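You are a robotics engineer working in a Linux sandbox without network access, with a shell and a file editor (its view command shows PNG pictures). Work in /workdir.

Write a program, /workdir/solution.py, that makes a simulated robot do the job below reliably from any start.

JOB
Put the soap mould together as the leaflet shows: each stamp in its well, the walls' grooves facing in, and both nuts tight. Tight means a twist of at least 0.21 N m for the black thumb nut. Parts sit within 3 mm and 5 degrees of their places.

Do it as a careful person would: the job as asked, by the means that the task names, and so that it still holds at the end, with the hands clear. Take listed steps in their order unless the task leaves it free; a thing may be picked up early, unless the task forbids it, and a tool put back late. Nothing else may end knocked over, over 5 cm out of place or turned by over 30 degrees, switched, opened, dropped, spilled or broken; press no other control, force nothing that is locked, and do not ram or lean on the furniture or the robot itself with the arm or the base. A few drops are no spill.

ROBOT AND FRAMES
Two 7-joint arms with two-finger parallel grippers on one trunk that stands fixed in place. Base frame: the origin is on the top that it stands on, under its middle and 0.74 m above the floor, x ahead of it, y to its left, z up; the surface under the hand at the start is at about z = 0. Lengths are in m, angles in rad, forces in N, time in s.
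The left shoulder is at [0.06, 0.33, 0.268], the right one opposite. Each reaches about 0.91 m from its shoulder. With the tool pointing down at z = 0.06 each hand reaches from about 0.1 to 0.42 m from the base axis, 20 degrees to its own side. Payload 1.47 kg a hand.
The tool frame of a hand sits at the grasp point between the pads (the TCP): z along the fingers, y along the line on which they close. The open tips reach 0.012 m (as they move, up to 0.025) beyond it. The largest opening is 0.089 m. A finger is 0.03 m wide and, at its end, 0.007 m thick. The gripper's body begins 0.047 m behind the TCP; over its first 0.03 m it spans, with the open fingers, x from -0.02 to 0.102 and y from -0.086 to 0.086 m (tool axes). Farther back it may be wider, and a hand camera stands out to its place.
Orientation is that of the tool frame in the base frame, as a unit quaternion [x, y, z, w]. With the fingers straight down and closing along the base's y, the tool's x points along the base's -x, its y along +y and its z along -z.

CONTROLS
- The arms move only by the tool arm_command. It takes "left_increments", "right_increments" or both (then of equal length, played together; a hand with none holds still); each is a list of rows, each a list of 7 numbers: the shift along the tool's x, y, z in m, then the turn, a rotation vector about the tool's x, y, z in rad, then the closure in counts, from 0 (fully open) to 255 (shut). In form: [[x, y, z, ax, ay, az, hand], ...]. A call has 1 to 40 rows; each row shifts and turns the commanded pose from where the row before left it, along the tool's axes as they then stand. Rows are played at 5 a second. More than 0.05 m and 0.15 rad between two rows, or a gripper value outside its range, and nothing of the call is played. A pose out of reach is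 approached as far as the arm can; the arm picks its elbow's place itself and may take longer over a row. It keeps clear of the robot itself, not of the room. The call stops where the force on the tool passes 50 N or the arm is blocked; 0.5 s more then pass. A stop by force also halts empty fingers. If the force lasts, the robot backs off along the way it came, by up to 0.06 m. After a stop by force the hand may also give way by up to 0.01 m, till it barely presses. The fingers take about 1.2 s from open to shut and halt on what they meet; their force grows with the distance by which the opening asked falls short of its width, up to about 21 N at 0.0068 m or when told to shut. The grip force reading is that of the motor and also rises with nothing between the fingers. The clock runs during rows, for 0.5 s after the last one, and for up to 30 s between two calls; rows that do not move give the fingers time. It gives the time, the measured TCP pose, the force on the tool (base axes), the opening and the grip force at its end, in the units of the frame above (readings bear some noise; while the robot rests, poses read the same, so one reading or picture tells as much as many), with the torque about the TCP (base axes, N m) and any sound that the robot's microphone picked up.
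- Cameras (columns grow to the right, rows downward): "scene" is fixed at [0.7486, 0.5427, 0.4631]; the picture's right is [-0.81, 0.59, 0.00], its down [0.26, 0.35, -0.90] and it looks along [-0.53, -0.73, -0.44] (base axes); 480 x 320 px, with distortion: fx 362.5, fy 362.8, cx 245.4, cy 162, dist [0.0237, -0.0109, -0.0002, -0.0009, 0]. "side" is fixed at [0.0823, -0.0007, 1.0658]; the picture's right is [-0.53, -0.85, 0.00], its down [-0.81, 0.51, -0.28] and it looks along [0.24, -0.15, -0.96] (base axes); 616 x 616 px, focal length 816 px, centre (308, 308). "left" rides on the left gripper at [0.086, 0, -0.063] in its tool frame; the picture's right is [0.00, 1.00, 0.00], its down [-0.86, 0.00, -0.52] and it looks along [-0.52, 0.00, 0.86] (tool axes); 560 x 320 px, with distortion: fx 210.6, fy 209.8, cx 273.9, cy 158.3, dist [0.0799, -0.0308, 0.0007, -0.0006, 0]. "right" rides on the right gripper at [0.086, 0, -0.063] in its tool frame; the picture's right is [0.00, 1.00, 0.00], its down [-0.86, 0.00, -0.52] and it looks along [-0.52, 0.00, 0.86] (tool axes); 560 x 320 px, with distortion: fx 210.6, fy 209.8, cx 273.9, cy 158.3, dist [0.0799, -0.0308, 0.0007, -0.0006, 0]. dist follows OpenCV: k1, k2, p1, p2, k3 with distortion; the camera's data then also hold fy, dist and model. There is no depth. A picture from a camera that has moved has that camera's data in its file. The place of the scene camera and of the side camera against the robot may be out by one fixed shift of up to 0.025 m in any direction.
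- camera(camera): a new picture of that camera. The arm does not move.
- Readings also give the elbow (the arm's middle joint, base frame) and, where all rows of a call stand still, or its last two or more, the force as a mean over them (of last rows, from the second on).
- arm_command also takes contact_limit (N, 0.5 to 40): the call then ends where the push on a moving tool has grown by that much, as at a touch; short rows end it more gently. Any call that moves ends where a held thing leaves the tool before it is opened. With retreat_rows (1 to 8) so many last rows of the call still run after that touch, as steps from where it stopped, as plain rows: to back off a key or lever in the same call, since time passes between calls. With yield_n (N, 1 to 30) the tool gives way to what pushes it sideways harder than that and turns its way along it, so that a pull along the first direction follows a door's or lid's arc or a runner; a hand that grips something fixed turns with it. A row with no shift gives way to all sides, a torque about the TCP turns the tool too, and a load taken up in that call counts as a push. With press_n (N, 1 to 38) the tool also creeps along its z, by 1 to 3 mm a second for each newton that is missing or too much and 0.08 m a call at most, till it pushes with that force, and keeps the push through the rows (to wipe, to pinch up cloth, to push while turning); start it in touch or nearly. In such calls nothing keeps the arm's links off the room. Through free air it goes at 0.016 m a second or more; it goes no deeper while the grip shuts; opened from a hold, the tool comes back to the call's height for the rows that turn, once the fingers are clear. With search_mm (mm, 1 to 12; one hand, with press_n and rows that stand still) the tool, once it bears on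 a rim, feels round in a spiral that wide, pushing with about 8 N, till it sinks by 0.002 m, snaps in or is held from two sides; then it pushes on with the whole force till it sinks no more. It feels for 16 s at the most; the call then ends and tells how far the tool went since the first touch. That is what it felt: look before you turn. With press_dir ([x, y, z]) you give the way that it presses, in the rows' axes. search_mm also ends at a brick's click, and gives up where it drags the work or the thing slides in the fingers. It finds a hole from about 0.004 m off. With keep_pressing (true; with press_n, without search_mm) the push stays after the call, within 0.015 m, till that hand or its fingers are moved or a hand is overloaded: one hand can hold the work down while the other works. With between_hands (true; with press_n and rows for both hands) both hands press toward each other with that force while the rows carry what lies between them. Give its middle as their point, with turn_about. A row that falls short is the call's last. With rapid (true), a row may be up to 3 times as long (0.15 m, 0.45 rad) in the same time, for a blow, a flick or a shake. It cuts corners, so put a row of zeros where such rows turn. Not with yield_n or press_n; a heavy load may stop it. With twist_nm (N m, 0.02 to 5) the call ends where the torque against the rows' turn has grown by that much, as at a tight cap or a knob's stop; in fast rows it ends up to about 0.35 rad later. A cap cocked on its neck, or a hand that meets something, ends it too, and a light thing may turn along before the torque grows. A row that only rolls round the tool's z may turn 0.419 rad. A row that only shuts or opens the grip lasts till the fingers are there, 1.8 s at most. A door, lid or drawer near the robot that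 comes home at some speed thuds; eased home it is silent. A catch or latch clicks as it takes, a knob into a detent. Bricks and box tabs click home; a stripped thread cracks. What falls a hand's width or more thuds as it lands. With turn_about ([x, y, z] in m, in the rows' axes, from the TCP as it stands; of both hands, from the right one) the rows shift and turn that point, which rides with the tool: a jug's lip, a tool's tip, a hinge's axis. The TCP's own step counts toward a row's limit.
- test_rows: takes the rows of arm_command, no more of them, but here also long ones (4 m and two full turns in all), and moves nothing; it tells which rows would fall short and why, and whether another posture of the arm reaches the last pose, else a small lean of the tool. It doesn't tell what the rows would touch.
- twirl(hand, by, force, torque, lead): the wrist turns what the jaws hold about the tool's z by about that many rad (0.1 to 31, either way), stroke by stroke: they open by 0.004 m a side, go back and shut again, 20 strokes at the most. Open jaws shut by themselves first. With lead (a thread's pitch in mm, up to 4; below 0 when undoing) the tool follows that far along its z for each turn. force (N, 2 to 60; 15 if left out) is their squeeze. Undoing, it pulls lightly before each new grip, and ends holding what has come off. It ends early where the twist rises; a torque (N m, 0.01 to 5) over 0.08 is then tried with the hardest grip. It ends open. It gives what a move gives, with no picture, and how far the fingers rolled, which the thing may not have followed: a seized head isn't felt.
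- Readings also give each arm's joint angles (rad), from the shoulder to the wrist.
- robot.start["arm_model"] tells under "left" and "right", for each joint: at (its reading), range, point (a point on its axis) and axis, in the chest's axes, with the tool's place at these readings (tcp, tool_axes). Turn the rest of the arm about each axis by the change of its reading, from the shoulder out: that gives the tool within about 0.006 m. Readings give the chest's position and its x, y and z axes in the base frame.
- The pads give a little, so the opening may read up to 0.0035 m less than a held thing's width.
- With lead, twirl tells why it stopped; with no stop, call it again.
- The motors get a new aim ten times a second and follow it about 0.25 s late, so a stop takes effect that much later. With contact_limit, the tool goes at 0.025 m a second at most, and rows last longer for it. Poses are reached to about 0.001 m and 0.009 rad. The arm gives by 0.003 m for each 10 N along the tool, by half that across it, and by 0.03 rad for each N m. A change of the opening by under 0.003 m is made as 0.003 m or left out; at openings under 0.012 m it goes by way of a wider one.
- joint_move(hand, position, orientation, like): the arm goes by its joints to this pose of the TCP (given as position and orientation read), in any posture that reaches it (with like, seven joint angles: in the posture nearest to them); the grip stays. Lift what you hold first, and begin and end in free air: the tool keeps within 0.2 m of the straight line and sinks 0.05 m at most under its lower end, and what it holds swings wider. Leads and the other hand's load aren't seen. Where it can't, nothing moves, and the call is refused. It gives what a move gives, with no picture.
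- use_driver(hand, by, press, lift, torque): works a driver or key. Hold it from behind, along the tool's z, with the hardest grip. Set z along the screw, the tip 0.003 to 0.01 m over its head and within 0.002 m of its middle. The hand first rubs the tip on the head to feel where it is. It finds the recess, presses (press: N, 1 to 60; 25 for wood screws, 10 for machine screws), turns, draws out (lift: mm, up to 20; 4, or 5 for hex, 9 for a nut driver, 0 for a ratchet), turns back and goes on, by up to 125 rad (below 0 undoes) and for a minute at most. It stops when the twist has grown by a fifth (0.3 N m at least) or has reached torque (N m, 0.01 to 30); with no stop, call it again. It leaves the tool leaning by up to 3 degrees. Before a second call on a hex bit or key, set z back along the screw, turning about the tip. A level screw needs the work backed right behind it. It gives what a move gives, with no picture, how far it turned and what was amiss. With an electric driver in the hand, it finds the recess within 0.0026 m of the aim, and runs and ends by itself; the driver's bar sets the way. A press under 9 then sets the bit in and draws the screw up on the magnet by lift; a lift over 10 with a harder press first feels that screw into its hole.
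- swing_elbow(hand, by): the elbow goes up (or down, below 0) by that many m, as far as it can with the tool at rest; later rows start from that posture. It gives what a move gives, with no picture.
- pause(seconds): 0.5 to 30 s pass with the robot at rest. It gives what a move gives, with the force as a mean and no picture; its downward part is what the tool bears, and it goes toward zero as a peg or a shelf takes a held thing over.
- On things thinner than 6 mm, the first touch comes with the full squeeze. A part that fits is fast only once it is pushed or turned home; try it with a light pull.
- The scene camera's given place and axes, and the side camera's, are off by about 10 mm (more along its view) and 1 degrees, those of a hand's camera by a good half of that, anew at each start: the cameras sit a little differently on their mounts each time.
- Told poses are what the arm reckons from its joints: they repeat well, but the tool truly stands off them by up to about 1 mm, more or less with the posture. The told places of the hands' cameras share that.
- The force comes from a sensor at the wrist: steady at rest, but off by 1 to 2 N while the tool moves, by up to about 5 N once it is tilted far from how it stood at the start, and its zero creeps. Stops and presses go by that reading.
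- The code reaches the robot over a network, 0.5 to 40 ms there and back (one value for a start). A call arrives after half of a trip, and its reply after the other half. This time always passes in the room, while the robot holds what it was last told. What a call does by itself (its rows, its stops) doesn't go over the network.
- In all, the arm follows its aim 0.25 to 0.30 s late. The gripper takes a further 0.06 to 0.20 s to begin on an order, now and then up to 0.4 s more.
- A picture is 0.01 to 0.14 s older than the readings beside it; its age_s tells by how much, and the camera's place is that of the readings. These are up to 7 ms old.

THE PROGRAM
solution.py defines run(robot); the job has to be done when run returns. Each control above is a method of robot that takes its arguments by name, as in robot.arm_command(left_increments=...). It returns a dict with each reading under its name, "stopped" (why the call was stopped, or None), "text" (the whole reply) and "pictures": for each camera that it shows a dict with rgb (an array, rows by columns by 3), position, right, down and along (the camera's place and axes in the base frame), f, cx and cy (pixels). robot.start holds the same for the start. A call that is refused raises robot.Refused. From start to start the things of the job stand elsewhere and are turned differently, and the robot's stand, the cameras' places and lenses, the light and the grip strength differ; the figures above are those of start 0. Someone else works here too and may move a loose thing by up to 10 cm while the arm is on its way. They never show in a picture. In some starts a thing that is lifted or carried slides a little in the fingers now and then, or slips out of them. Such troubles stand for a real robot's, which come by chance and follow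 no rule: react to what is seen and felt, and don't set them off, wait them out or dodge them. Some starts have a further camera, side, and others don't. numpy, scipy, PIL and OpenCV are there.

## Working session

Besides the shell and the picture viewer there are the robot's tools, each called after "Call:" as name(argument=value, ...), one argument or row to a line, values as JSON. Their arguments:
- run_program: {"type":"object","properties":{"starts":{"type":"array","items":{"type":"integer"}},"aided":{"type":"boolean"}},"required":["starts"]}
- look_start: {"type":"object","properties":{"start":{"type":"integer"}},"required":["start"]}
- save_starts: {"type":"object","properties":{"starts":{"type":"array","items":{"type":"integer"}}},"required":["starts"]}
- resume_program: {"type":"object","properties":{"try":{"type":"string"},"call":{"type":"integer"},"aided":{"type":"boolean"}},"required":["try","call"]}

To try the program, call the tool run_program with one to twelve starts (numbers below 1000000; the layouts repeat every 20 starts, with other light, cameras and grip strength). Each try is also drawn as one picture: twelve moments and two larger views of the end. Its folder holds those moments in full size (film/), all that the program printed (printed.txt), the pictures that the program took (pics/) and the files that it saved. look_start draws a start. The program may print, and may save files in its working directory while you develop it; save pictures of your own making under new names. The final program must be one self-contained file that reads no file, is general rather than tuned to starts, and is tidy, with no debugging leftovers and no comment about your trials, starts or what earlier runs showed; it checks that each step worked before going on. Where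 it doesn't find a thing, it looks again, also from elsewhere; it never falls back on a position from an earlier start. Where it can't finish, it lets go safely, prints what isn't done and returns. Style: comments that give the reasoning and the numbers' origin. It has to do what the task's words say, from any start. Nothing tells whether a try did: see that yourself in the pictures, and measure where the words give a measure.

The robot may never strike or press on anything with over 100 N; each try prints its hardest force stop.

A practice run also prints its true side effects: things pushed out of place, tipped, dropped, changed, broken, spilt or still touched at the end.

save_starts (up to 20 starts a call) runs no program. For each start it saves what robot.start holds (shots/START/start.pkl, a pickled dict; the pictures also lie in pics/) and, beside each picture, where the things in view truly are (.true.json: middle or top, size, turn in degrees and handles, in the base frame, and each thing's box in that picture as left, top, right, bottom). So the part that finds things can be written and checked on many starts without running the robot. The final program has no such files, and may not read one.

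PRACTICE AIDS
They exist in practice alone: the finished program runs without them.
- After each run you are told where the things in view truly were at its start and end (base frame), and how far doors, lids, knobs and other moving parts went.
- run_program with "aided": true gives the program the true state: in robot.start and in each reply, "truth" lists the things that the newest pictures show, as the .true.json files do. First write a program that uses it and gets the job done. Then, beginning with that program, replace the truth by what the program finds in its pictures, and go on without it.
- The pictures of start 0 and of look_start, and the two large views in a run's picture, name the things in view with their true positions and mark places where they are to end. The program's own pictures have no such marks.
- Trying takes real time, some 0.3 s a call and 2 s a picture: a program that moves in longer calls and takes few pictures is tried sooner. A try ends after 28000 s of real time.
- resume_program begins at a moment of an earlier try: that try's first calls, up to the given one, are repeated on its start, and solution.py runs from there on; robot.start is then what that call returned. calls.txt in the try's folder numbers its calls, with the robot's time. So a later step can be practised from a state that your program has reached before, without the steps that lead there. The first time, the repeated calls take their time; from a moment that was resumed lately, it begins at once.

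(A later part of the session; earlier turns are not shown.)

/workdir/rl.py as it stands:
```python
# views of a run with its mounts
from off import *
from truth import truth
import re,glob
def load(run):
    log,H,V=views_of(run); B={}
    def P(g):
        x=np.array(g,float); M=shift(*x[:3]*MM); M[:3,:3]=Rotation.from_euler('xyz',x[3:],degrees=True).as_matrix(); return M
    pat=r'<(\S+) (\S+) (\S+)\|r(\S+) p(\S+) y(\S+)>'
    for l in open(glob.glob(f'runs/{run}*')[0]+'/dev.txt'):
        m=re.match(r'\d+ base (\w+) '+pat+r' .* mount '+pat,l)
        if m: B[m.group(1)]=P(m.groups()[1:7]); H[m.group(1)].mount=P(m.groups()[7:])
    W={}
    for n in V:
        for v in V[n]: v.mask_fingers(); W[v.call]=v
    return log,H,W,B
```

```bash
cd /workdir && cat src/50_hand.py src/55_grips.py
```

```text
# --------------------------------------------------------------------------------------
# Moving a hand
# --------------------------------------------------------------------------------------

CAMERA_IN_TOOL = np.array([[0.0, -0.8563, -0.5164, 0.086],
                           [1.0, 0.0, 0.0, 0.0],
                           [0.0, -0.5164, 0.8563, -0.063],
                           [0.0, 0.0, 0.0, 1.0]])
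COUNTS = [255, 225, 200, 150, 100, 50, 0]                       # closure against opening, as read
OPENINGS = [0.0, 0.0101, 0.0187, 0.0367, 0.0538, 0.0722, 0.0889]
WIDE = OPENINGS[-1]
SAFE = 0.125            # above the studs with the nuts on them, the tallest things but the leaflet
ELBOW_OUT = 0.40        # the forearm stands 0.11 out from the elbow, and furniture may be near


class Mishap(Exception):
    """A step did not work out; the part is looked for anew and the step is tried again."""


class Impasse(Exception):
    """The job cannot go on."""


class Slip(Mishap):
    def __init__(self, kind, pose):
        super().__init__(f"the {kind.name} slipped out of the fingers")
        self.kind, self.pose = kind, pose


class Load:
    """A part in the fingers. 'pose' is its pose in the tool's frame; 'seen' is the same as the camera
    has it, with the small errors of a single view, and serves to tell when the part slides."""

    def __init__(self, kind, grip, pose):
        self.kind, self.grip, self.pose, self.seen = kind, grip, pose, pose


def raised(pose, height):
    return shift(z=height) @ pose


def way_out(tool):
    """The steepest way out from between the pads."""
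    return unit(EZ - tool[2, 1] * tool[:3, 1])


def slide_of(load, view, far=True):
    """How a load has moved since it was last seen. It can only slide and turn between the pads."""
    shape, closing = load.kind.shape, abs(load.seen[1, :3]) > 0.7
    spread = np.r_[np.where(closing, 0.3, 3) * MM, np.where(closing, 3, 0.2) * DEG]
    start, axis = view.tool @ load.seen, closing * 1.0
    best = fit([view], shape, start, spread)
    first = best  # dev
    # Edges that are farther off than the fit reaches need starts of their own, and have to fit clearly better.
    least = best.support + 0.06
    for x, z, angle in itertools.product((-4, 0, 4), (-3, 0, 4, 8), (-6, 0, 6)) if far else ():
        found = fit([view], shape, view.tool @ shift(x * MM, 0, z * MM) @ load.seen @ turn(axis, angle * DEG), spread)
        if found.support > least and found.count > 0.7 * best.count:
            best, least = found, found.support
    dev("  in hand", inv(start) @ first.pose, first.support, first.count, *((inv(start) @ best.pose, best.support) if best is not first else ()))  # dev
    return inv(start) @ best.pose if best.support > DOUBTFUL else np.eye(4)


def looking(at, yaw, lean, distance):
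    """The tool pose that has a point in the middle of its picture. A lean raises the camera's side."""
    pose = pointing_down([0, 0, 0], yaw) @ turn(EY, lean)
    camera = pose @ CAMERA_IN_TOOL
    return shift(*(np.asarray(at) - distance * camera[:3, 2] - camera[:3, 3])) @ pose


class Arm:
    """The joints of one arm. Left to itself, the arm swings its elbow out as the tool turns and
    does not mind the room, so long ways are gone by the joints, in postures chosen here."""

    def __init__(self, start, name):
        model = start["arm_model"][name]
        self.at, self.range, self.axes = (np.array(model[key], float) for key in ("at", "range", "axis"))
        self.points = np.array(model["point"]) + start["chest position"]
        self.tool = shift(*np.add(model["tcp"], start["chest position"]))
        self.tool[:3, :3] = Rotation.from_matrix(np.transpose(model["tool_axes"])).as_matrix()
        self.shoulder = self.points[0]
        self.side = np.sign(self.shoulder[1])
        # Elbow and wrist keep off their stops and off the straight line, so that rows can go on from there.
        self.range += [0.12, -0.12]
        self.range[3], self.range[5, 0] = (0.25, 3.12), 0.12

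    def bearing(self, point):
        return np.arctan2(*(point[:2] - self.shoulder[:2])[::-1])

    def radius(self, point):
        return np.linalg.norm(point[:2] - self.shoulder[:2])

    def outside(self, point, radius):
        """The point, moved away from the shoulder's axis if it is nearer than that."""
        return point + (point - self.shoulder) * [1, 1, 0] * max(0, radius / self.radius(point) - 1)

    def links(self, joints):
        """The joints' points and axes and the tool's pose at these angles."""
        motion, points, axes = np.eye(4), [], []
        for point, axis, angle in zip(self.points, self.axes, joints - self.at):
            points.append(motion[:3, :3] @ point + motion[:3, 3])
            axes.append(motion[:3, :3] @ axis)
            joint = turn(axis, angle)
            joint[:3, 3] = point - joint[:3, :3] @ point
            motion = motion @ joint
        return np.array(points), np.array(axes), motion @ self.tool

    def solve(self, pose, joints):
        """Newton steps to a pose with the third joint held; gives the angles or None."""
        joints, free = np.array(joints, float), [0, 1, 3, 4, 5, 6]
        for _ in range(25):
            points, axes, tool = self.links(joints)
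            error = np.r_[pose[:3, 3] - tool[:3, 3], cv2.Rodrigues(pose[:3, :3] @ tool[:3, :3].T)[0].ravel()]
            if abs(error).max() < 1e-3:
                joints = wrap(joints)
                return joints if ((self.range[:, 0] < joints) & (joints < self.range[:, 1])).all() else None
            rates = np.c_[np.cross(axes, tool[:3, 3] - points), axes][free]
            change = np.linalg.solve(rates @ rates.T + 1e-4 * np.eye(6), rates @ error)
            joints[free] += change / max(1, abs(change).max() / 0.6)
        return None

    def elbow_out(self, joints):
        return self.side * self.links(joints)[0][3, 1]

    def wrist_turn(self, pose):
        """About the last joint's angle: the way out from the shoulder against the camera's side."""
        sideways = pose[:3, 0] + np.cross(EZ, pose[:3, 1])
        return wrap(self.bearing(pose[:3, 3]) - np.arctan2(sideways[1], sideways[0]))

    def posture(self, pose, like=None):
        """The angles for a pose, with the elbow as in 'like' or as upright as may be; else None."""
        bearing = self.bearing(pose[:3, 3] - 0.2 * pose[:3, 2])
        guesses = [[bearing, -0.2, swivel, 2.0, 0, 1.3, self.wrist_turn(pose)]
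                   for swivel in (0, 0.35, -0.35, 0.7, -0.7, 1.05, -1.05)]
        for guess in guesses if like is None else [like] + guesses:
            joints = self.solve(pose, guess)
            # Inwards the camera's pole stands between the arms.
            if joints is not None and 0.16 < self.elbow_out(joints) < ELBOW_OUT:
                return joints
        return None

    def route(self, begin, end, boxes, obstacles, splits=3):
        """Postures that lead from one to another, going straight in the joints, or None."""
        way = [begin + t * (end - begin) for t in np.linspace(0, 1, 13)]
        tools = [self.links(joints)[2] for joints in way]
        swept = [moved(boxes, tool) for tool in tools]
        # Nowhere on the way may things be much worse than they are at its ends.
        margins = np.array([(lowest(some) - SAFE + 0.01, clearance(some, obstacles) - 0.015,
                             ELBOW_OUT + 0.015 - self.elbow_out(joints)) for some, joints in zip(swept, way)])
        if (margins >= np.minimum(0, np.minimum(margins[0], margins[-1]) - 2 * MM)).all():
            return [end]
        for lift in (0.03, 0.09) if splits else ():
            middle = tools[6].copy()
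            middle[:3, 3] = self.outside((tools[0][:3, 3] + tools[-1][:3, 3]) / 2, 0.27) + lift * EZ
            between = self.posture(middle)
            first = between is not None and self.route(begin, between, boxes, obstacles, splits - 1)
            second = first and self.route(between, end, boxes, obstacles, splits - 1)
            if second:
                return first + second
        return None


class Hand(Arm):
    """An arm at work. Rows count from the commanded pose, so that is tracked as 'aim'."""

    def __init__(self, robot, name):
        super().__init__(robot.start, name)
        self.robot, self.name = robot, name
        self.closure = 0
        self.mount = np.eye(4)      # where the camera truly sits, against where it is told to
        self.load = None
        self.note(robot.start)
        self.aim = self.pose.copy()

    def note(self, reply):
        self.reply = reply
        self.pose = shift(*reply[self.name + "_position"])
        self.pose[:3, :3] = Rotation.from_quat(reply[self.name + "_orientation"]).as_matrix()
        self.joints = np.array(reply[self.name + "_joint angles"])
        self.opening = reply[self.name + "_opening"]
        self.force = np.array(reply[self.name + "_ft_force"])
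        self.torque = np.array(reply[self.name + "_wrist_torque"])
        return reply

    def check_load(self):
        if self.load and self.opening < 0.4 * self.load.grip.width:
            load, self.load = self.load, None
            raise Slip(load.kind, self.pose @ load.pose)

    def boxes(self):
        return gripper_boxes(self.opening) + (moved(self.load.kind.shape.boxes, self.load.pose) if self.load else [])

    def over(self, tool):
        """The pose above this one at which the hand and its load are at a safe height."""
        return raised(tool, max(0, SAFE - lowest(moved(self.boxes(), tool))))

    def line(self, target, pace=0.03, spin=0.12):
        way, roll = target[:3, 3] - self.aim[:3, 3], six_of(inv(self.aim) @ target)[3:]
        count = int(np.ceil(max(np.linalg.norm(way) / pace, np.linalg.norm(roll) / spin, 1) - 1e-6))
        return [shift(*(t * way)) @ self.aim @ turn(roll, t) for t in np.arange(1, count + 1) / count]

    def rows(self, poses):
        steps = [[*map(float, six_of(inv(a) @ b)), self.closure] for a, b in zip([self.aim] + poses, poses)]
        return {self.name + "_increments": steps}

    def play(self, poses, **options):
        """Runs through the poses; tells whether it got to the end."""
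        for first in range(0, len(poses), 40):
            part = poses[first:first + 40]
            reply = self.note(self.robot.arm_command(**self.rows(part), **options))
            done = not reply["stopped"] and "hand out of reach" not in reply["text"]
            if "row's line" in (reply["stopped"] or ""):
                ends = [self.aim] + part
                line = [a @ step(t * six_of(inv(a) @ b)) for a, b in zip(ends, part) for t in np.linspace(0, 1, 11)]
                self.aim = min(line, key=lambda pose: np.linalg.norm(pose[:3, 3] - self.pose[:3, 3]))
            else:
                self.aim = part[-1] if done else self.pose.copy()
            self.check_load()
            if not done:
                return False
        return True

    def move(self, target, pace=0.03, settle=0, **options):
        """Goes straight. The arm needs two rows at rest to settle for a picture."""
        return self.play(self.line(target, pace) + [target] * settle, **options)

    def reaches(self, target):
        return "every row is in reach" in self.robot.test_rows(**self.rows(self.line(target)))["text"]

    def rise(self):
        if lowest(moved(self.boxes(), self.aim)) < SAFE - 5 * MM:
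            self.move(self.over(self.aim))

    def travel(self, target, obstacles, like=None):
        """Goes to a pose by way of a safe height."""
        self.rise()
        end = self.posture(target, like)
        route = end is not None and self.route(self.joints, end, self.boxes(), obstacles)
        if not route:
            raise Mishap(f"the {self.name} hand has no way to {target[:3, 3].round(2)}")
        for joints in route:
            pose = target if joints is end else self.links(joints)[2]
            try:
                reply = self.note(self.robot.joint_move(
                    hand=self.name, position=pose[:3, 3].tolist(), like=joints.tolist(),
                    orientation=Rotation.from_matrix(pose[:3, :3]).as_quat().tolist()))
            except self.robot.Refused as refusal:
                raise Mishap(f"the {self.name} hand may not go to {pose[:3, 3].round(2)}: {refusal}")
            self.aim = self.pose.copy() if reply["stopped"] else pose
            self.check_load()
            if reply["stopped"]:
                raise Mishap(f"the {self.name} hand was stopped: {reply['stopped']}")

    def open_to(self, width):
        self.load = None
        self.closure = int(round(np.interp(width, OPENINGS, COUNTS)))
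        self.play([self.aim])

    def twirl(self, **options):
        reply = self.note(self.robot.twirl(hand=self.name, **options))
        self.aim, self.closure = self.pose.copy(), int(np.interp(self.opening, OPENINGS, COUNTS))
        return reply

    def look(self):
        return View(self.robot.camera(camera=self.name)["pictures"][self.name], self)


# --------------------------------------------------------------------------------------
# Choosing grips
# --------------------------------------------------------------------------------------

class Grip:
    """A way to hold a part: the tool's pose in the part's frame and the width between the pads."""

    def __init__(self, tips, width, cost, straight):
        self.tool, self.width, self.cost, self.straight = tips @ shift(z=-tip_reach(width)), width, cost, straight


@cache
def grips_of(kind):
    """Every grip that is worth a try. Leaning about the closing line takes the wrist away from the
    shoulder for parts close to it; grips off the middle dodge neighbours."""
    grips, down = [], turn(EX, np.pi)
    if kind.round:
        # A stamp stands 9.5 mm out of its well, and the tips have to stay above the base.
        depths = np.array([13, 9, 6] if kind is NUT else [8, 6, 4.5]) * MM
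        for face in [np.eye(4)] if kind is NUT else [np.eye(4), down]:
            for lean in np.array([0, 12, -12, 24, -24, 36, -36, 50, -50, 70, -70, 90]) * DEG:
                for rank, depth in enumerate(depths):
                    past = (depth - kind.height / 2) * np.cos(lean) + (6 * MM if abs(lean) > 60 * DEG else 0)
                    # Sideways, the low corner of a leaning finger comes nearer to the middle.
                    for aside in {0, 8 * MM * np.sign(lean)}:
                        grips.append(Grip(face @ down @ turn(EY, lean) @ shift(aside, 0, past), kind.width,
                                          rank ** 2 + abs(lean) + 40 * abs(aside), lean == 0))
        return grips
    end = kind.length / 2 - 10 * MM
    offsets = [x for x in np.array([0, 14, 27, 40, 55]) * MM if x < end - 5 * MM] + [end] * (kind is not BAR)
    for quarter in range(4):
        width, height = (kind.height, kind.width) if quarter % 2 else (kind.width, kind.height)
        for rank, depth in enumerate(min(18 * MM, height - 1.2 * MM) * np.array([1, 0.72])):
            for offset in {side * x for x in offsets for side in (-1, 1)}:
                for lean in np.array([0, 10, -10, 20, -20, 30, -30]) * DEG:
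                    for yaw in (0, np.pi):
                        tips = (turn(EX, quarter * np.pi / 2) @ shift(offset, 0, height / 2 - depth)
                                @ turn(EZ, yaw) @ down @ turn(EY, lean))
                        grips.append(Grip(tips, width, 1.5 * rank + (offset / 0.03) ** 2 + abs(lean), lean == 0))
    return grips


class Hold:
    """A hand at a part: the tool's pose, the arm's posture, how wide the fingers open there, and a cost."""

    def __init__(self, hand, grip, tool, opening, cost, joints=None):
        self.hand, self.grip, self.tool, self.opening, self.cost, self.joints = hand, grip, tool, opening, cost, joints


class Site:
    """Where a part is to be taken or left: the poses it may have there and what stands around.

    'gaps' are the gaps between pad and part to try for the open fingers, the widest first.
    """

    def __init__(self, kind, poses, obstacles, floor, gaps, barred=(), costs=None, steepest=42 * DEG):
        self.kind, self.floor, self.gaps, self.barred, self.steepest = kind, floor, gaps, barred, steepest
        self.poses = np.array([pose @ alike for pose in poses for alike in kind.alike])
        self.costs = np.repeat(costs or [0] * len(poses), len(kind.alike))
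        place = poses[0][:3, 3]
        self.obstacles = [box for box in obstacles
                          if np.linalg.norm((box.pose[:3, 3] - place)[:2]) < np.linalg.norm(box.half) + 0.3]

    def tools(self, grip):
        """The tool's poses for a grip that come from above, with the cost of their slant."""
        tools = self.poses @ grip.tool
        tilts, slopes = np.arccos(np.clip(-tools[:, 2, 2], -1, 1)), np.arcsin(abs(tools[:, 2, 1]).clip(0, 1))
        good = (tilts < self.steepest) & (slopes < (9 if self.kind.round else 32) * DEG)
        return list(zip(tools[good], (self.costs + (tilts / (20 * DEG)) ** 2 + (slopes / (6 * DEG)) ** 2 * self.kind.round)[good]))

    def least(self, grip):
        return min((cost for _, cost in self.tools(grip)), default=np.inf)

    def hold(self, hand, grip, limit=np.inf):
        """The cheapest hold with a grip that is free and in reach, or None."""
        holds = []
        for tool, cost in self.tools(grip):
            if cost > limit or lowest(moved(finger_boxes(grip.width), tool)) < self.floor or any(
                    name == hand.name and distance(bad, tool) < 8 * MM
                    for name, bad in self.barred):
                continue
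            cost += (hand.wrist_turn(tool) / 2.4) ** 4
            # Things that are not looked for, as the bin, are up to 0.07 high.
            cost += (max(0, 0.075 - lowest([CAMERA_BOX.moved(tool)])) / 0.02) ** 2
            for gap in self.gaps:
                opening = max(grip.width + 2 * gap, 0.0135)   # narrower openings are reached by way of a wider one
                room = clearance(moved(gripper_boxes(opening), tool), self.obstacles)
                if room > 1.2 * MM:
                    holds.append(Hold(hand, grip, tool, opening, cost + (5 * MM / min(room, gap + MM, 0.012)) ** 2))
                if room > gap:
                    break
        for hold in sorted((hold for hold in holds if hold.cost < limit), key=lambda hold: hold.cost):
            hold.joints = hand.posture(hold.tool)
            above = raised(hold.tool, SAFE + self.kind.height - lowest(moved(finger_boxes(grip.width), hold.tool)) - 0.018)
            if hold.joints is not None and hand.posture(above, hold.joints) is not None:
                hold.cost += 6 * abs(hold.joints[2]) + (max(0, hold.joints[3] - 2.95) / 0.12) ** 2
                return hold
        return None


def direct_way(hands, grips, source, target):
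    """The cheapest pair of holds that takes a part from one site to another in one grip, or None."""
    best, limit = None, np.inf
    for least, grip in sorted(((grip.cost + source.least(grip) + target.least(grip), grip) for grip in grips),
                              key=lambda pair: pair[0]):
        for hand in hands:
            if least + 1 >= limit:
                return best
            take = source.hold(hand, grip, limit - grip.cost)
            leave = take and target.hold(hand, grip, limit - grip.cost - take.cost)
            if leave and grip.cost + take.cost + leave.cost < limit:
                best, limit = (take, leave), grip.cost + take.cost + leave.cost
    return best


def best_holds(hand, grips, site, most):
    holds = []
    for grip in sorted(grips, key=lambda grip: grip.cost + site.least(grip)):
        if len(holds) < most and np.isfinite(site.least(grip)):
            holds += filter(None, [site.hold(hand, grip)])
    return holds


def meeting(first, second):
    """A pose for a part, midway between the arms, at which each hand can have its tool pose on it."""
    (_, left), (_, right) = sorted((first, second), key=lambda pair: -pair[0].side)
    across = unit(right[:3, 2] - left[:3, 2])
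    upright = np.eye(4)
    upright[:3, :3] = Rotation.align_vectors([EY], [across])[0].as_matrix()
    poses = [shift(0.36, 0, 0.23) @ turn(EY, angle * DEG) @ upright for angle in range(0, 360, 15)]
    # The hands should come from above and have their cameras turned away from the arms.
    for pose in sorted(poses, key=lambda pose: (pose @ (left + right))[2, 2] - 0.2 * (pose @ (left + right))[0, 0])[:8]:
        if all(hand.posture(pose @ tool @ shift(z=back)) is not None for hand, tool in (first, second) for back in (0, -0.07)):
            return pose
    return None


def handover_way(hands, grips, source, target):
    """For a part that lies on its side or upside down: a hold to take it, a grip for the other hand
    from the side that is to be up, and the part's pose as it changes hands. None if there is none."""
    kind, options = source.kind, []
    for giver, taker in (hands, hands[::-1]):
        leaves = best_holds(taker, [grip for grip in grips if grip.straight], target, 10)
        for take in best_holds(giver, [grip for grip in grips if grip.straight or kind.round], source, 60) if leaves else ():
            giving = moved(gripper_boxes(take.opening), take.grip.tool)
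            for leave in leaves:
                for alike in kind.alike:
                    tool = alike @ leave.grip.tool
                    room = clearance(giving, moved(gripper_boxes(leave.grip.width + 0.02), tool))
                    if room > 2 * MM:
                        cost = take.cost + 0.1 * take.grip.cost + leave.cost + leave.grip.cost + (0.02 / room) ** 2
                        options.append((cost, take, leave, tool))
    for _, take, leave, tool in sorted(options, key=lambda option: option[0])[:40]:
        pose = meeting((take.hand, take.grip.tool), (leave.hand, tool))
        if pose is not None:
            return take, leave, tool, pose
    return None
```

```bash
cd /workdir && sed -n 1,290p src/60_job.py
```

```text
# --------------------------------------------------------------------------------------
# Keeping track of the table
# --------------------------------------------------------------------------------------

class Bench:
    """What stands where, and how the hands get about and look at it."""

    def __init__(self, robot):
        self.hands = [Hand(robot, "left"), Hand(robot, "right")]
        self.bases = {}         # the base's pose as each hand has it; the arms disagree by up to 2 mm
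        self.loose = []         # things that are yet to be fitted
        self.seated = []        # things in the mould, in the base's frame
        self.overview = []      # the latest pictures of the whole table
        self.parked = set()
        # Until the leaflet is found, the hands keep off the far side of the table.
        self.leaflet = [Box.between([540, 800], [-500, 500], [0, 280])]
        self.columns = [Box(shift(*hand.shoulder[:2], 0.16) @ turn(EZ, yaw), [0.058, 0.058, 0.16])
                        for hand in self.hands for yaw in (0, np.pi / 4)]

    def tall_things(self, reach=0.0):
        """What is in the way even at a safe height. Beside the table there may be furniture, so the
        hands go no farther out than they have to for a part that lies at y = 'reach'."""
        bounds = [Box(shift(0.3, side * (max(0.555, side * reach + 0.095) + 0.5), 0.3), [0.6, 0.5, 0.6])
                  for side in (-1, 1)]
        return self.leaflet + self.columns + bounds

    def fitted(self, hand):
        return moved([box for thing in self.seated for box in thing.boxes()], self.bases[hand])

    def mould(self, hand, slab=True):
        return moved(BASE.boxes if slab else BASE.screens, self.bases[hand]) + self.fitted(hand)

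    def clutter(self, but=None):
        return [box for thing in self.loose if thing is not but for box in thing.boxes()]

    def nearer_hand(self, point):
        return min(self.hands, key=lambda hand: hand.radius(point))

    def park(self, hand, obstacles=()):
        if hand not in self.parked:
            hand.travel(pointing_down([0.27, 0.44 * hand.side, 0.36], 0),
                        self.tall_things(hand.aim[1, 3]) + list(obstacles))
            self.parked.add(hand)

    def go(self, hand, pose, like=None):
        """Takes a hand to a pose, with the other one out of the way."""
        for other in self.hands:
            if other is not hand:
                self.park(other)
        self.parked.discard(hand)
        hand.travel(pose, self.tall_things(max(pose[1, 3], hand.aim[1, 3], key=abs)), like)

    def view(self, hand, point, yaw, lean, distance, aside=0.0):
        """A picture of a point, from as near to the wished way as the hand can go; a list of one or none."""
        if hand.closure and not hand.load:
            hand.rise()
            hand.open_to(WIDE)
        for change, farther in ((0, 0), (-10, 0), (10, 0), (-20, 0.03), (20, 0.03), (0, 0.06), (30, 0.06)):
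            pose = hand.over(looking(point, yaw, lean + change * DEG, distance + farther) @ shift(y=aside))
            if (clearance(moved(hand.boxes(), pose), self.tall_things(point[1])) > 0.015
                    and hand.posture(pose) is not None):
                try:
                    self.go(hand, pose)
                except Slip:
                    raise
                except Mishap as mishap:
                    print(f"Looking from elsewhere: {mishap}.")
                    dev("no view", mishap)  # dev
                    continue
                hand.move(pose, settle=1)
                return [hand.look()]
        return []

    def inspect(self, hand, point, distance=0.22):
        """Two pictures of a place from different sides, which together tell its depth."""
        return [view for side in (-1, 1) for view in
                self.view(hand, hand.outside(point, 0.24), hand.bearing(point) + side * 28 * DEG, 10 * DEG, distance)]

    def survey(self, hands, vary=0):
        """Pictures of each hand's half of the table; 'vary' gives other viewpoints."""
        stations = ((0.42, 0.42, 0, 31), (0.24, 0.42, 0, 10), (0.30, 0.34, 90, 15), (0.44, 0.22, 0, 31),
                    (0.24, 0.20, 0, 10), (0.30, 0.18, -90, 15), (0.36, 0.0, 0, 25))
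        return [view for hand in hands for x, y, yaw, lean in stations
                for view in self.view(hand, np.array([x - 0.03 * vary, hand.side * (y - 0.04 * vary), 0]),
                                      hand.side * (yaw - 35 * vary) * DEG, lean * DEG, 0.31 - 0.03 * vary)]

    def get_bearings(self):
        """Finds the base, calibrates both cameras on it, and finds the leaflet and the parts."""
        for hand in sorted(self.hands, key=lambda hand: -abs(hand.pose[1, 3])):
            self.park(hand)
        for vary in range(3):
            self.overview = self.survey(self.hands, vary)
            base = find_base(self.overview)
            dev("rough base", base.pose, base.support)  # dev
            if base and base.support > PLAUSIBLE:
                self.bases = {}
                self.overview += [view for hand in self.hands[::-1] for view in self.calibrate(hand, base.pose)]
                if len(self.bases) == 2:
                    break
        else:
            raise Impasse("the base was not found")
        leaflet = find_leaflet(self.overview)
        if leaflet is not None:
            self.leaflet = moved(LEAFLET.boxes, leaflet)
        dev("leaflet", leaflet)  # dev
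        self.take_stock(Search(self.overview), KINDS)

    def calibrate(self, hand, base):
        """Views from all round tell the camera's offset from the base's place; two of them are off
        to the side, which shows how the camera is turned."""
        stations = ((-120, 0, 0), (-50, 20, 0.04), (10, 0, 0), (60, 20, -0.04), (100, 0, 0))
        views = [view for yaw, lean, aside in stations for view in
                 self.view(hand, np.r_[base[:2, 3], BASE_TOP], hand.side * yaw * DEG, lean * DEG, 0.23, aside)]
        hand.mount = np.eye(4)
        found = calibrate(hand, views, base) if len(views) > 2 else None
        dev("calibration", found and found.support)  # dev
        if found and found.support > SURE:
            # Both ends of the base are alike; its x shall point to the robot's right.
            self.bases[hand] = levelled(found.pose, BASE_TOP) @ turn(EZ, np.pi * (base[1, 0] > 0))
            dev("base", hand.name, self.bases[hand], found.support, "mount", hand.mount)  # dev
        return views

    def sight_base(self, view):
        """The base's pose in a picture. If it is not where it was, it is looked for and None is given."""
        hand, known = view.hand, self.bases[view.hand]
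        screens = self.fitted(hand) + (moved(hand.load.kind.shape.boxes, view.tool @ hand.load.pose) if hand.load else [])
        found = fit([view], BASE, known, [2 * MM, 2 * MM, 0.1 * MM, 0.02 * DEG, 0.02 * DEG, 0.5 * DEG],
                    others=screens)
        dev("  base", inv(known) @ found.pose, found.support, found.count)  # dev
        if found.support > PLAUSIBLE:
            if distance(known, found.pose, 0.15) > 2 * MM:
                self.shift_base(hand, found.pose)
            return levelled(found.pose, BASE_TOP)
        for vary in range(3):
            views = self.survey([hand], vary - 1) if vary else [view] + self.inspect(hand, known[:3, 3], 0.3)
            rough = find_base(views)
            found = rough and fit(views, BASE, levelled(rough.pose, BASE_TOP), LEVEL)
            dev("  base anew", found and found.pose, found and found.support)  # dev
            if found and found.support > PLAUSIBLE:
                self.shift_base(hand, found.pose @ turn(EZ, np.pi * (found.pose[:3, 0] @ known[:3, 0] < 0)))
                return None
        raise Mishap("the base is not to be seen")

    def shift_base(self, hand, pose):
        change = levelled(pose, BASE_TOP) @ inv(self.bases[hand])
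        self.bases = {other: change @ base for other, base in self.bases.items()}

    def take_stock(self, search, kinds):
        """Adds what is missing of these kinds to the loose things."""
        for kind in kinds:
            missing = len(kind.seats) - sum(thing.kind is kind for thing in self.loose + self.seated)
            if missing > 0:
                found = search.find(kind, missing, self.mould(search.views[0].hand) + self.leaflet + self.clutter())
                self.loose += found
                dev("found", kind.name, missing, *[x for thing in found for x in (thing.pose, thing.quality)])  # dev

    def refresh(self, views, point):
        """Checks the things around a point against new pictures, and looks for those that are gone."""
        gone = []
        for thing in self.loose:
            if np.linalg.norm((thing.place - point)[:2]) < 0.09 + thing.kind.length / 2:
                seen = examine(views, thing.kind, thing.pose, [3 * MM] * 3 + [4 * DEG] * 3,
                               self.mould(views[0].hand) + self.clutter(thing), (4, 3, 2, 1.5))
                if seen.quality < SURE: dev("  refresh", thing.kind.name, seen.pose, seen.quality, seen.count)  # dev
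                if seen.quality > PLAUSIBLE:
                    thing.pose, thing.quality = seen.pose, seen.quality
                elif seen.count > 15 or np.allclose(thing.place, point):
                    gone.append(thing)
        self.loose = [thing for thing in self.loose if thing not in gone]
        if gone:
            # Things get moved by up to 0.1 m.
            half = 0.14 + max(thing.kind.length for thing in gone) / 2
            self.take_stock(Search(views, np.repeat(point[:2], 2) + [-half, half, -half, half]),
                            [kind for kind in KINDS if any(thing.kind is kind for thing in gone)])

    def measure(self, thing, views, afresh=False):
        """Fits a thing closely. Lying level explains its edges as well as a tilt unless it is truly tilted."""
        kind, others = thing.kind, self.mould(views[0].hand) + self.clutter(thing)
        best = examine(views, kind, thing.pose, [3 * MM] * 3 + [5 * DEG] * 3, others, (4, 3, 2, 1.5, 1.5))
        free = best  # dev
        if afresh and kind.round:
            best = max(best, Search(views).tumbled(kind, best.place, others), key=lambda seen: seen.quality)
        up = best.pose[2, :3]
        axis = np.sign(up) * (np.arange(3) == (2 if kind.round else abs(up).argmax()))
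        level = best.pose @ turn(unit(np.cross(axis, up)), np.arccos(min(axis @ up, 1)))
        spread = np.r_[np.where(axis, 0.1, 3) * MM, np.where(axis, 3, 0.01) * DEG]
        flat = [examine(views, kind, shift(z=height - level[2, 3]) @ level, spread, others, (4, 3, 2, 1.5, 1.5))
                for height in FLOORS + kind.below_middle(level) if abs(height - level[2, 3]) < 9 * MM]
        best = max(flat + [best], key=lambda seen: seen.quality + 0.04 * (seen in flat))
        dev("  measure", kind.name, free.pose, free.quality, "->", best.pose, best.quality)  # dev
        thing.pose, thing.quality = best.pose, best.quality
        if kind.round:
            thing.pose = disc_pose(thing.place, thing.pose[:3, 2])

    def locate(self, kind):
        """A loose thing of a kind, freshly seen, with the pictures of it."""
        for vary in range(4):
            if vary:
                self.overview = self.survey(self.hands, vary - 1)
                self.take_stock(Search(self.overview), KINDS)
            for _ in range(4):
                things = [thing for thing in self.loose if thing.kind is kind]
                if not things:
                    break
                point = min(things, key=lambda thing: (thing.failures, thing.place[0])).place.copy()
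                views = self.inspect(self.nearer_hand(point), point)
                if views:
                    self.refresh(views, point)
                things = [thing for thing in self.loose
                          if thing.kind is kind and np.linalg.norm(thing.place - point) < 0.02]
                if views and things:
                    self.measure(things[0], views, afresh=True)
                    if things[0].quality > PLAUSIBLE:
                        return things[0], views
                self.loose = [thing for thing in self.loose if thing not in things]
        raise Impasse(f"a {kind.name} is nowhere to be seen")


# --------------------------------------------------------------------------------------
# The job
# --------------------------------------------------------------------------------------

ATTEMPTS = 8                # for each part, counting those that only turn it or put it within reach
TWIST, PITCH = 0.3, 1.25    # N m, well over the 0.21 asked for; mm, as an M8 thread has
STROKE = 1.6                # rad; strokes this short keep the camera and the elbow to one side


class Job(Bench):
    def __init__(self, robot):
        super().__init__(robot)
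        self.robot = robot
        self.barred = []        # tool poses that turned out to be blocked

    def free_seats(self, kind):
        return [seat for seat in kind.seats if not any(thing.pose is seat for thing in self.seated)]

    def source(self, thing, hand):
        floor = thing.place[2] - thing.kind.below_middle(thing.pose) + 0.7 * MM
        obstacles = self.tall_things(thing.place[1]) + self.mould(hand) + self.clutter(thing)
        return Site(thing.kind, [thing.pose], obstacles, floor, np.array([9, 6, 3.5]) * MM, self.barred)

    def target(self, kind, hand):
        # A nut is let go on the tip of its stud; a stamp may drop the last millimetre into its well.
        poses = [raised(self.bases[hand] @ seat, kind.entry * (kind is NUT)) for seat in self.free_seats(kind)]
        return Site(kind, poses, self.tall_things() + self.mould(hand, slab=False), BASE_TOP - 0.3 * MM, [4 * MM],
                    self.barred, steepest=(52 if kind is NUT else 38) * DEG)

    def spare_sites(self, kind, hand, avoid):
        """Plain, free places on the table to put a part down, the roomiest first."""
        plan = Plan(self.overview, shift(z=4 * MM), (0.1, 0.52, -0.4, 0.4), 2 * MM)
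        busy = np.float32(abs(plan.edges) > 0.3) + (plan.seen.sum(0) < 2)
        room = cv2.distanceTransform(np.uint8(cv2.blur(busy, (5, 5)) < 0.25), cv2.DIST_L2, 3) * plan.pitch
        room[[0, -1]] = room[:, [0, -1]] = 0
        obstacles = self.tall_things() + self.mould(hand) + self.clutter(avoid)
        for _, spot in plan.peaks(np.minimum(room, 0.06 + 0.01 * room), 0 * room, 0.022, 40, 0.02):
            place = spot[:3, 3] * [1, 1, 0]
            if not 0.27 < hand.radius(place) < 0.55 or avoid and np.linalg.norm(place - avoid.place) < 0.04:
                continue
            # A disc that is let go at up to 45 degrees falls flat; at 60 it would stay on its edge.
            poses = [(turn(EZ, yaw * DEG) @ turn(EX, tilt * DEG), tilt / 8)
                     for tilt in ((0, 25, 45) if kind.round else (0, 90, 180, 270)) for yaw in range(0, 360, 45)]
            poses = [(shift(*place + (FELT + kind.below_middle(pose)) * EZ) @ pose, cost) for pose, cost in poses]
            poses = [(pose, cost) for pose, cost in poses if clearance(moved(kind.shape.boxes, pose), obstacles) > 0.02]
            if poses:
                yield Site(kind, [pose for pose, _ in poses], obstacles, FELT + MM, [8 * MM], self.barred,
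                           [cost for _, cost in poses])

    def pick(self, thing, hold, views):
        """Takes a thing with a planned hold, looking again twice on the way down."""
        hand, kind, grip, tool = hold.hand, thing.kind, hold.grip, hold.tool
        own = inv(thing.pose) @ tool
        views = [view for view in views if view.hand is hand]
        hand.rise()
        hand.open_to(hold.opening)
        self.go(hand, hand.over(tool), hold.joints)
        if not hand.reaches(tool):
            self.barred.append((hand.name, tool))
            raise Mishap(f"the {kind.name} is out of reach this way")
        way = way_out(tool)
        clear = thing.place[2] + kind.below_middle(thing.pose) - lowest(moved(finger_boxes(grip.width), tool))
        for height in (0.055, 0.012):
            if not hand.move(shift(*(clear + height) * way) @ tool, settle=2):
                self.barred.append((hand.name, tool))
                raise Mishap(f"the way to the {kind.name} is blocked")
            views.append(hand.look())
            before = thing.pose
            last = examine(views[-1:], kind, before, [1.5 * MM] * 3 + [1 * DEG] * 3,
                           self.mould(hand) + self.clutter(thing), (8, 5, 3, 2))
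```

```bash
cd /workdir && sed -n 291,600p src/60_job.py; cat t8.py; cat dev.py
```

```text
            dev("  last look", last.place - before[:3, 3], last.quality, last.count)  # dev
            if last.quality < DOUBTFUL or np.linalg.norm(last.place - before[:3, 3]) > 5 * MM:
                raise Mishap(f"the {kind.name} is no longer where it was")
            self.measure(thing, views)
            # A disc's pose says nothing about its turn, and a plate may prove to be the other way round.
            tool = shift(*thing.place - before[:3, 3]) @ tool if kind.round else thing.pose @ own
            if distance(hold.tool, tool) > 6 * MM:
                raise Mishap(f"the {kind.name} lies otherwise than it seemed")
        hand.move(shift(*(clear + 4 * MM) * way) @ tool, pace=0.01)
        if not hand.move(tool, pace=0.004, settle=2, contact_limit=4):
            short = (hand.pose - tool)[:3, 3] @ way
            dev("  stopped short", short, hand.reply["stopped"])  # dev
            if short > 0.4 * clear:
                self.barred.append((hand.name, hold.tool))
                hand.move(shift(*0.03 * way) @ hand.aim)
                raise Mishap(f"the fingers did not get down beside the {kind.name}")
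            hand.move(shift(*(short + MM) * way) @ tool, settle=1)
        self.close_on(hand, kind, grip, tool)
        self.loose.remove(thing)
        if not hand.move(raised(hand.aim, 0.03), pace=0.01, contact_limit=8):
            self.loose.append(thing)
            self.let_go(hand, hold.opening)
            raise Mishap(f"the {kind.name} is caught")
        hand.rise()

    def close_on(self, hand, kind, grip, tool):
        """Shuts the fingers on a part for which 'tool' is the grip's pose, and notes how it is held."""
        opening = hand.opening
        hand.open_to(0)
        dev("  shut", hand.opening, hand.force, hand.torque)  # dev
        if not max(grip.width - 3.5 * MM, grip.width / 2) < hand.opening < grip.width + 2 * MM:
            hand.open_to(opening)
            hand.move(hand.aim @ shift(z=-0.03), pace=0.01)
            raise Mishap(f"the fingers did not get the {kind.name}")
        # The pads centre and square the part; along them it is where the tool truly stood.
        off = six_of(inv(tool) @ hand.pose) * [1, 0, 1, 0, 1, 0]
        hand.load = Load(kind, grip, inv(grip.tool @ step(off)))
        hand.load.seen = hand.load.pose @ slide_of(hand.load, hand.look(), far=False)

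    def follow_slide(self, hand):
        """Takes a picture, which it gives, and corrects the load's pose if that has slid in the fingers."""
        view, load = hand.look(), hand.load
        slide = slide_of(load, view)
        # A single view tells a disc's depth less well than a plate's.
        if distance(np.eye(4), slide, load.kind.length / 2) > (2.5 if load.kind.round else 1.2) * MM:
            load.pose, load.seen = load.pose @ slide, load.seen @ slide
            dev("  SLID", slide)  # dev
        return view

    def seat(self, hand):
        """Puts the load into a free seat and lets go of it there; gives that seat."""
        load, kind = hand.load, hand.load.kind
        for _ in range(4):
            hold = self.target(kind, hand).hold(hand, load.grip)
            if not hold:
                break
            local = inv(self.bases[hand]) @ hold.tool @ inv(load.grip.tool)
            self.go(hand, hand.over(self.bases[hand] @ local @ inv(load.pose)), hold.joints)
            hand.move(hand.aim, settle=1)
            base = self.sight_base(self.follow_slide(hand))
            if base is not None and self.insert(hand, base @ local):
                self.let_go(hand, hold.opening)
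                return min(kind.seats, key=lambda seat: np.linalg.norm((seat - local)[:3, 3]))
            hand.move(raised(hand.aim, 0.02), pace=0.005)
        raise Mishap(f"the {kind.name} did not go into its seat")

    def insert(self, hand, pose):
        """Feels the load down to a pose; tells whether it got there.

        The guides leave 0.6 mm a side, less than the arm's steps, so where the part catches it is
        rubbed round in small circles. Pressing harder would only turn it in the fingers.
        """
        load = hand.load
        entry = 0 if load.kind is NUT else load.kind.entry
        hand.move(raised(pose, entry + 0.012) @ inv(load.pose), pace=0.02, settle=2)
        self.follow_slide(hand)
        for attempt, radius in enumerate(np.array([0.8, 1.3, 1.3, 1.8, 1.8, 2.3, 0]) * MM):
            tool = pose @ inv(load.pose)
            # Gently onto the guides, briskly through them, and on till the seat bears the part.
            for end, pace, limit in ((entry + 3 * MM, 0.003, 2), (entry - 4 * MM, MM, 1.5), (3 * MM, 2.5 * MM, 5),
                                     (-4 * MM, MM, 5)):
                if (hand.aim - tool)[2, 3] > end + 0.1 * MM and not hand.move(raised(tool, end), pace, 2, contact_limit=limit):
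                    break
            dev("  feed", hand.pose[:3, 3] - tool[:3, 3], hand.force, hand.torque, bool(hand.reply["stopped"]))  # dev
            if (hand.pose - tool)[2, 3] > 1.5 * MM and (attempt or (hand.pose - tool)[2, 3] < entry - 5 * MM):
                self.follow_slide(hand)
                tool = pose @ inv(load.pose)
            if (hand.pose - tool)[2, 3] < (2.5 if load.kind is NUT else 1.5) * MM:
                return True
            if radius:
                # Eight rows make a circle. The later rounds also turn the part to and fro by half of the arm's step.
                middle = raised(tool, (hand.aim - tool)[2, 3])
                circles = [shift(radius * np.cos(k * np.pi / 4), radius * np.sin(k * np.pi / 4),
                                 -1.8 * MM * min(1, 0.55 + k / 20))
                           @ turned_about(middle, pose[:3, 3], bool(attempt) * 0.4 * DEG * np.sin(k * np.pi / 8))
                           for k in range(1, 17)]
                hand.play(circles + [raised(middle, -1.8 * MM)] * 3)
        return False

    def let_go(self, hand, opening):
        hand.open_to(opening)
        hand.move(shift(*0.03 * way_out(hand.aim)) @ hand.aim, pace=0.01)

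    def put_down(self, hold):
        """Sets the load down by touch, on the table or on felt."""
        hand, load = hold.hand, hold.hand.load
        tool = hold.tool @ inv(hold.grip.tool) @ inv(load.pose)
        self.go(hand, hand.over(tool), hold.joints)
        hand.move(raised(tool, 0.012), pace=0.005, settle=2, contact_limit=2.5)
        hand.move(raised(tool, -FELT - 8 * MM), pace=1.5 * MM, contact_limit=2.5)
        self.loose.append(Thing(load.kind, hand.pose @ load.pose))
        self.let_go(hand, hold.opening)

    def unload(self, hand):
        """Frees a hand of a part that it could not fit."""
        for site in self.spare_sites(hand.load.kind, hand, None):
            hold = site.hold(hand, hand.load.grip)
            if hold:
                return self.put_down(hold)
        raise Impasse(f"there is no place to put the {hand.load.kind.name} down")

    def hand_over(self, take, leave, tool, pose):
        """Passes the load to the other hand, whose 'tool' pose on the part is given."""
        giver, taker, kind = take.hand, leave.hand, take.hand.load.kind
        self.go(giver, pose @ inv(giver.load.pose))
        taker.open_to(leave.grip.width + 0.02)
        self.parked.discard(taker)
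        part = giver.pose @ giver.load.pose
        taker.travel(part @ tool @ shift(z=-0.07), self.tall_things() + moved(giver.boxes(), giver.pose))
        views = []
        for back in (0.07, 0.035):
            taker.move(part @ tool @ shift(z=-back), settle=2)
            views.append(taker.look())
            seen = fit(views, kind.shape, part, [3 * MM] * 3 + [2 * DEG] * 3, (10, 7, 5, 3, 2, 1.5),
                       moved(gripper_boxes(giver.opening), giver.pose))
            dev("  offered", inv(giver.pose @ giver.load.pose) @ seen.pose, seen.support, seen.count)  # dev
            if seen.support > DOUBTFUL:
                part = seen.pose
        if not taker.move(part @ tool, pace=0.004, settle=2, contact_limit=4):
            dev("  taker stopped", taker.reply["text"])  # dev
            taker.move(taker.aim @ shift(z=-0.07))
            raise Mishap(f"the hands could not pass the {kind.name}")
        self.close_on(taker, kind, leave.grip, part @ tool)
        giver.open_to(take.opening)
        giver.move(giver.aim @ shift(z=-0.07), pace=0.015)
        self.park(giver, moved(taker.boxes(), taker.pose))

    def tighten(self, hand, seat):
        """Runs the nut that rests on a stud down and tight; tells whether the twist was reached."""
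        # The tips go 11 mm down the nut's side, and so stay 6 mm above the bar.
        grip = (self.bases[hand] @ seat)[:3, 3] + (NUT.entry + NUT.height / 2 - 11 * MM + tip_reach(NUT.width)) * EZ
        opening, starts = NUT.width + 0.014, []
        for yaw in np.arange(0, 360, 15) * DEG:
            tools = [pointing_down(grip, yaw - part * STROKE) for part in (0, 0.5, 1)]
            postures = [hand.posture(tool) for tool in tools]
            room = min(clearance(moved(gripper_boxes(opening), tool), self.tall_things()) for tool in tools)
            if all(joints is not None for joints in postures) and postures[0][6] < postures[2][6] and room > 0.005:
                starts.append((abs(postures[1][6]) + 0.05 / room, tools[0], postures[0]))
        if not starts:
            return False
        _, start, joints = min(starts, key=lambda option: option[0])
        hand.rise()
        hand.open_to(opening)
        self.go(hand, hand.over(start), joints)
        if not hand.move(start, pace=0.005, settle=1, contact_limit=4):
            return False
        # 8 mm of thread take 40 rad; half as much again allows for a late bite.
        rolled, tight = 0.0, False
        for _ in range(int(60 / STROKE)):
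            hand.move(raised(start, -min(NUT.entry, rolled * PITCH * MM / (2 * np.pi))))
            reply = hand.twirl(by=STROKE, lead=PITCH, torque=TWIST)
            rolled += reply["fingers rolled"]
            if reply["stopped"]:
                tight = "torque asked for" in reply["stopped"]
                break
        dev("  twirl", rolled, hand.pose[:3, 3] - start[:3, 3], hand.force, hand.joints, reply["stopped"])  # dev
        self.let_go(hand, opening)
        return tight

    def check(self, hand, kind, seat):
        """Looks whether a part sits in its seat, the right way round; if not, it counts as loose again."""
        pose = self.bases[hand] @ seat
        hand.move(raised(hand.aim, 0.04), settle=2)
        views = [hand.look()]
        for again in (True, False):
            seen = examine(views, kind, pose, [3 * MM] * 3 + [3 * DEG] * 3, self.mould(hand, slab=False), (4, 3, 2, 1.5))
            off = inv(pose) @ seen.pose
            dev("  check", kind.name, off, seen.quality, seen.count)  # dev
            # The job allows 3 mm and 5 degrees.
            if (seen.quality > DOUBTFUL and np.linalg.norm(off[:3, 3]) < 2.8 * MM
                    and min(off[2, 2], 1 if kind.round else off[0, 0]) > np.cos(4.5 * DEG)):
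                return True
            if again:
                views += self.inspect(hand, pose[:3, 3], 0.19)
        self.loose.append(seen)
        return False

    def fetch(self, kind):
        """Takes a part of a kind; gives the hand that holds it fit for its seat, or None if it was only moved."""
        thing, views = self.locate(kind)
        thing.failures += 1
        near = views[0].hand
        hands = sorted(self.hands, key=lambda hand: hand is not near)
        grips, source, target = grips_of(kind), self.source(thing, near), self.target(kind, near)
        way = direct_way(hands[:1], grips, source, target) or direct_way(hands[1:], grips, source, target)
        if way:
            take, leave = way
            dev("direct", kind.name, take.hand.name, take.grip.tool, take.opening, take.cost, take.joints, leave.cost)  # dev
            self.pick(thing, take, views)
            return take.hand
        if kind is NUT or thing.pose[2, 2] > 0.7 or (kind.round and thing.tilt > 45 * DEG):
            for site in self.spare_sites(kind, near, thing):
                way = direct_way(hands[:1], grips, source, site)
                if way:
                    dev("spare", kind.name, way[0].grip.tool, way[0].tool, way[1].tool)  # dev
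                    self.pick(thing, way[0], views)
                    self.put_down(way[1])
                    return None
        way = handover_way(hands, grips, source, target)
        if not way:
            raise Mishap(f"there is no way to take the {kind.name} where it lies")
        take, leave, tool, pose = way
        dev("handover", kind.name, take.hand.name, take.grip.tool, tool, pose)  # dev
        self.pick(thing, take, views)
        self.hand_over(take, leave, tool, pose)
        return leave.hand

    def fit_part(self, kind):
        """One attempt at bringing a part of a kind into the mould."""
        for hand in self.hands:
            if hand.load:
                self.unload(hand)
        hand = self.fetch(kind)
        if hand:
            seat = self.seat(hand)
            tight = kind is not NUT or self.tighten(hand, seat)
            if not self.check(hand, kind, seat):
                raise Mishap(f"the {kind.name} does not sit right")
            if not tight:
                raise Impasse("a nut is down but not tight")
            self.seated.append(Thing(kind, seat))

    def assemble(self):
        self.get_bearings()
        for kind in KINDS:
            for _ in range(ATTEMPTS * len(kind.seats)):
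                try:
                    if self.free_seats(kind):
                        self.fit_part(kind)
                except Mishap as mishap:
                    print(f"Trying again: {mishap}.")
                    dev("MISHAP", mishap, getattr(mishap, "pose", ""))  # dev
                    if isinstance(mishap, Slip):
                        self.loose.append(Thing(kind, shift(*mishap.pose[:2, 3], 0.02), quality=0))
            if self.free_seats(kind):
                raise Impasse(f"a {kind.name} could not be fitted")

    def withdraw(self):
        for hand in sorted(self.hands, key=lambda hand: not hand.load):
            try:
                if hand.load:
                    self.unload(hand)
                self.park(hand)
            except (Mishap, Impasse) as trouble:
                print(f"The {hand.name} hand stays where it is: {trouble}.")


def run(robot):
    robot = recorder(robot)  # dev
    job = Job(robot)
    try:
        job.assemble()
    except (Mishap, Impasse) as trouble:
        missing = [f"{len(job.free_seats(kind))} x {kind.name}" for kind in KINDS if job.free_seats(kind)]
        print(f"Giving up: {trouble}. Not fitted: {', '.join(missing)}.")
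    else:
        print("The mould is together and both nuts are tight.")
    job.withdraw()
from rl import *
import pickle
D=pickle.load(open('v/inhand.pkl','rb')); R={}
K={k.name:k for k in KINDS}
def slide(kind,pose,width,view):
    to=inv(pose); down=to[:3,:3]@unit(-view.tool[2,:3]*[1,0,1]); axis=to[:3,1]
    pad=apply(to,[0,0,tip_reach(width)-7*MM])
    sink=np.r_[down,0,0,0]; swing=np.r_[np.cross(pad,axis),axis]
    start=view.tool@pose; res=[]
    for s,a in itertools.product((0,3,6,9),(0,-4,4,-8,8)):
        st=start@shift(*pad)@turn(axis,a*DEG)@shift(*-pad)@step(sink*s*MM)
        f=fit([view],kind.shape,st,[0.25*MM]*3+[0.15*DEG]*3,(4,3,2,1.5),motions=[2*MM*sink,3*DEG*swing])
        d=six_of(inv(start)@f.pose); ang=d[3:]@axis
        res.append((f.support,((d-ang*swing)@sink)/MM,ang/DEG,f.count))
    return res
for run,n,name,pose,far in D:
    if run not in R: R[run]=load(run)
    v=R[run][2][n]; res=slide(K[name],pose,v.opening,v); b=max(res,key=lambda r:r[0]*min(r[3]/res[0][3],1))
    print(run[4:],n,name[:9],'*' if not far else ' ','%.2f sink %.1f swing %.1f'%res[0][:3],'| %.2f sink %.1f swing %.1f'%b[:3] if b[0]>res[0][0]+0.02 else '')
import pickle, time, os, glob, numpy as np
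LIMIT=1700; SECONDS=5400
class End(BaseException): pass
class Recorder:
    """Wraps the robot; logs every call. With a replay list, the first calls are answered from an earlier log."""
    def __init__(s,robot,replay=None,write=True):
        s.r=robot; s.replay=replay or []; s.Refused=robot.Refused; s.n=0; s.t0=time.time()
        s.start=s.replay[0][2] if s.replay else robot.start
        s.f=open('log.pkl' if write else os.devnull,'wb'); pickle.dump(('start',{},s.start),s.f)
    def __getattr__(s,name):
        def call(**kw):
            s.n+=1
            if s.n>LIMIT or time.time()-s.t0>SECONDS: dev('GUARD'); raise SystemExit('guard')
            if s.n<len(s.replay):
                nm,k,r=s.replay[s.n]
                if nm!=name or set(k)!=set(kw): dev('REPLAY MISMATCH',nm,list(k),name,list(kw)); raise End()
                pickle.dump((nm,k,r),s.f)
                if 'refused' in r: raise s.Refused(r['refused'])
                return r
            try: r=getattr(s.r,name)(**kw)
            except s.Refused as e:
                pickle.dump((name,kw,{'refused':str(e)}),s.f); s.f.flush(); raise
            pickle.dump((name,kw,r),s.f); s.f.flush()
            if r.get('sound'): dev('SOUND',r['sound'])
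            return r
        return call
class NoRobot:
    class Refused(Exception): pass
    def __getattr__(s,name): raise End()
def read(path,most=10**9):
    if not os.path.isdir(path): path=glob.glob(f'/workdir/runs/{path}*')[0]
    out=[]
    with open(path+'/log.pkl','rb') as f:
        while len(out)<=most:
            try: out.append(pickle.load(f))
            except Exception: break
    return out
_rec=None; _f=None; quiet=False
def recorder(robot):
    global _rec,_f
    if isinstance(robot,Recorder): _rec=robot; return robot
    replay=None
    if robot.start['t']>1:
        run,n=open('/workdir/replay.txt').read().split(); replay=read(run,int(n))
    _rec=Recorder(robot,replay); _f=open('dev.txt','w'); return _rec
def offline(run,most=10**9): return recorder(Recorder(NoRobot(),read(run,most),write=False))
def fmt(a):
    if isinstance(a,np.ndarray) and a.shape==(4,4):
        R=a[:3,:3]; yaw=np.degrees(np.arctan2(R[1,0],R[0,0])); pitch=-np.degrees(np.arcsin(np.clip(R[2,0],-1,1))); roll=np.degrees(np.arctan2(R[2,1],R[2,2]))
        return '<%.1f %.1f %.1f|r%.1f p%.1f y%.1f>'%(*a[:3,3]*1000,roll,pitch,yaw)
    if isinstance(a,np.ndarray):
        if 0<abs(a).max()<0.045 and len(a)==3: return '['+' '.join('%.1f'%(x*1000) for x in a)+']m'
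        return '['+' '.join('%.2f'%x for x in a)+']'
    if isinstance(a,(float,np.floating)): return '%.4f'%a if abs(a)<0.1 else '%.2f'%a
    return str(a)
def dev(*a):
    line=' '.join(fmt(x) for x in a)
    if _f: _f.write(f'{_rec.n} {line}\n'); _f.flush()
    elif not quiet: print(_rec.n if _rec else '',line)
```

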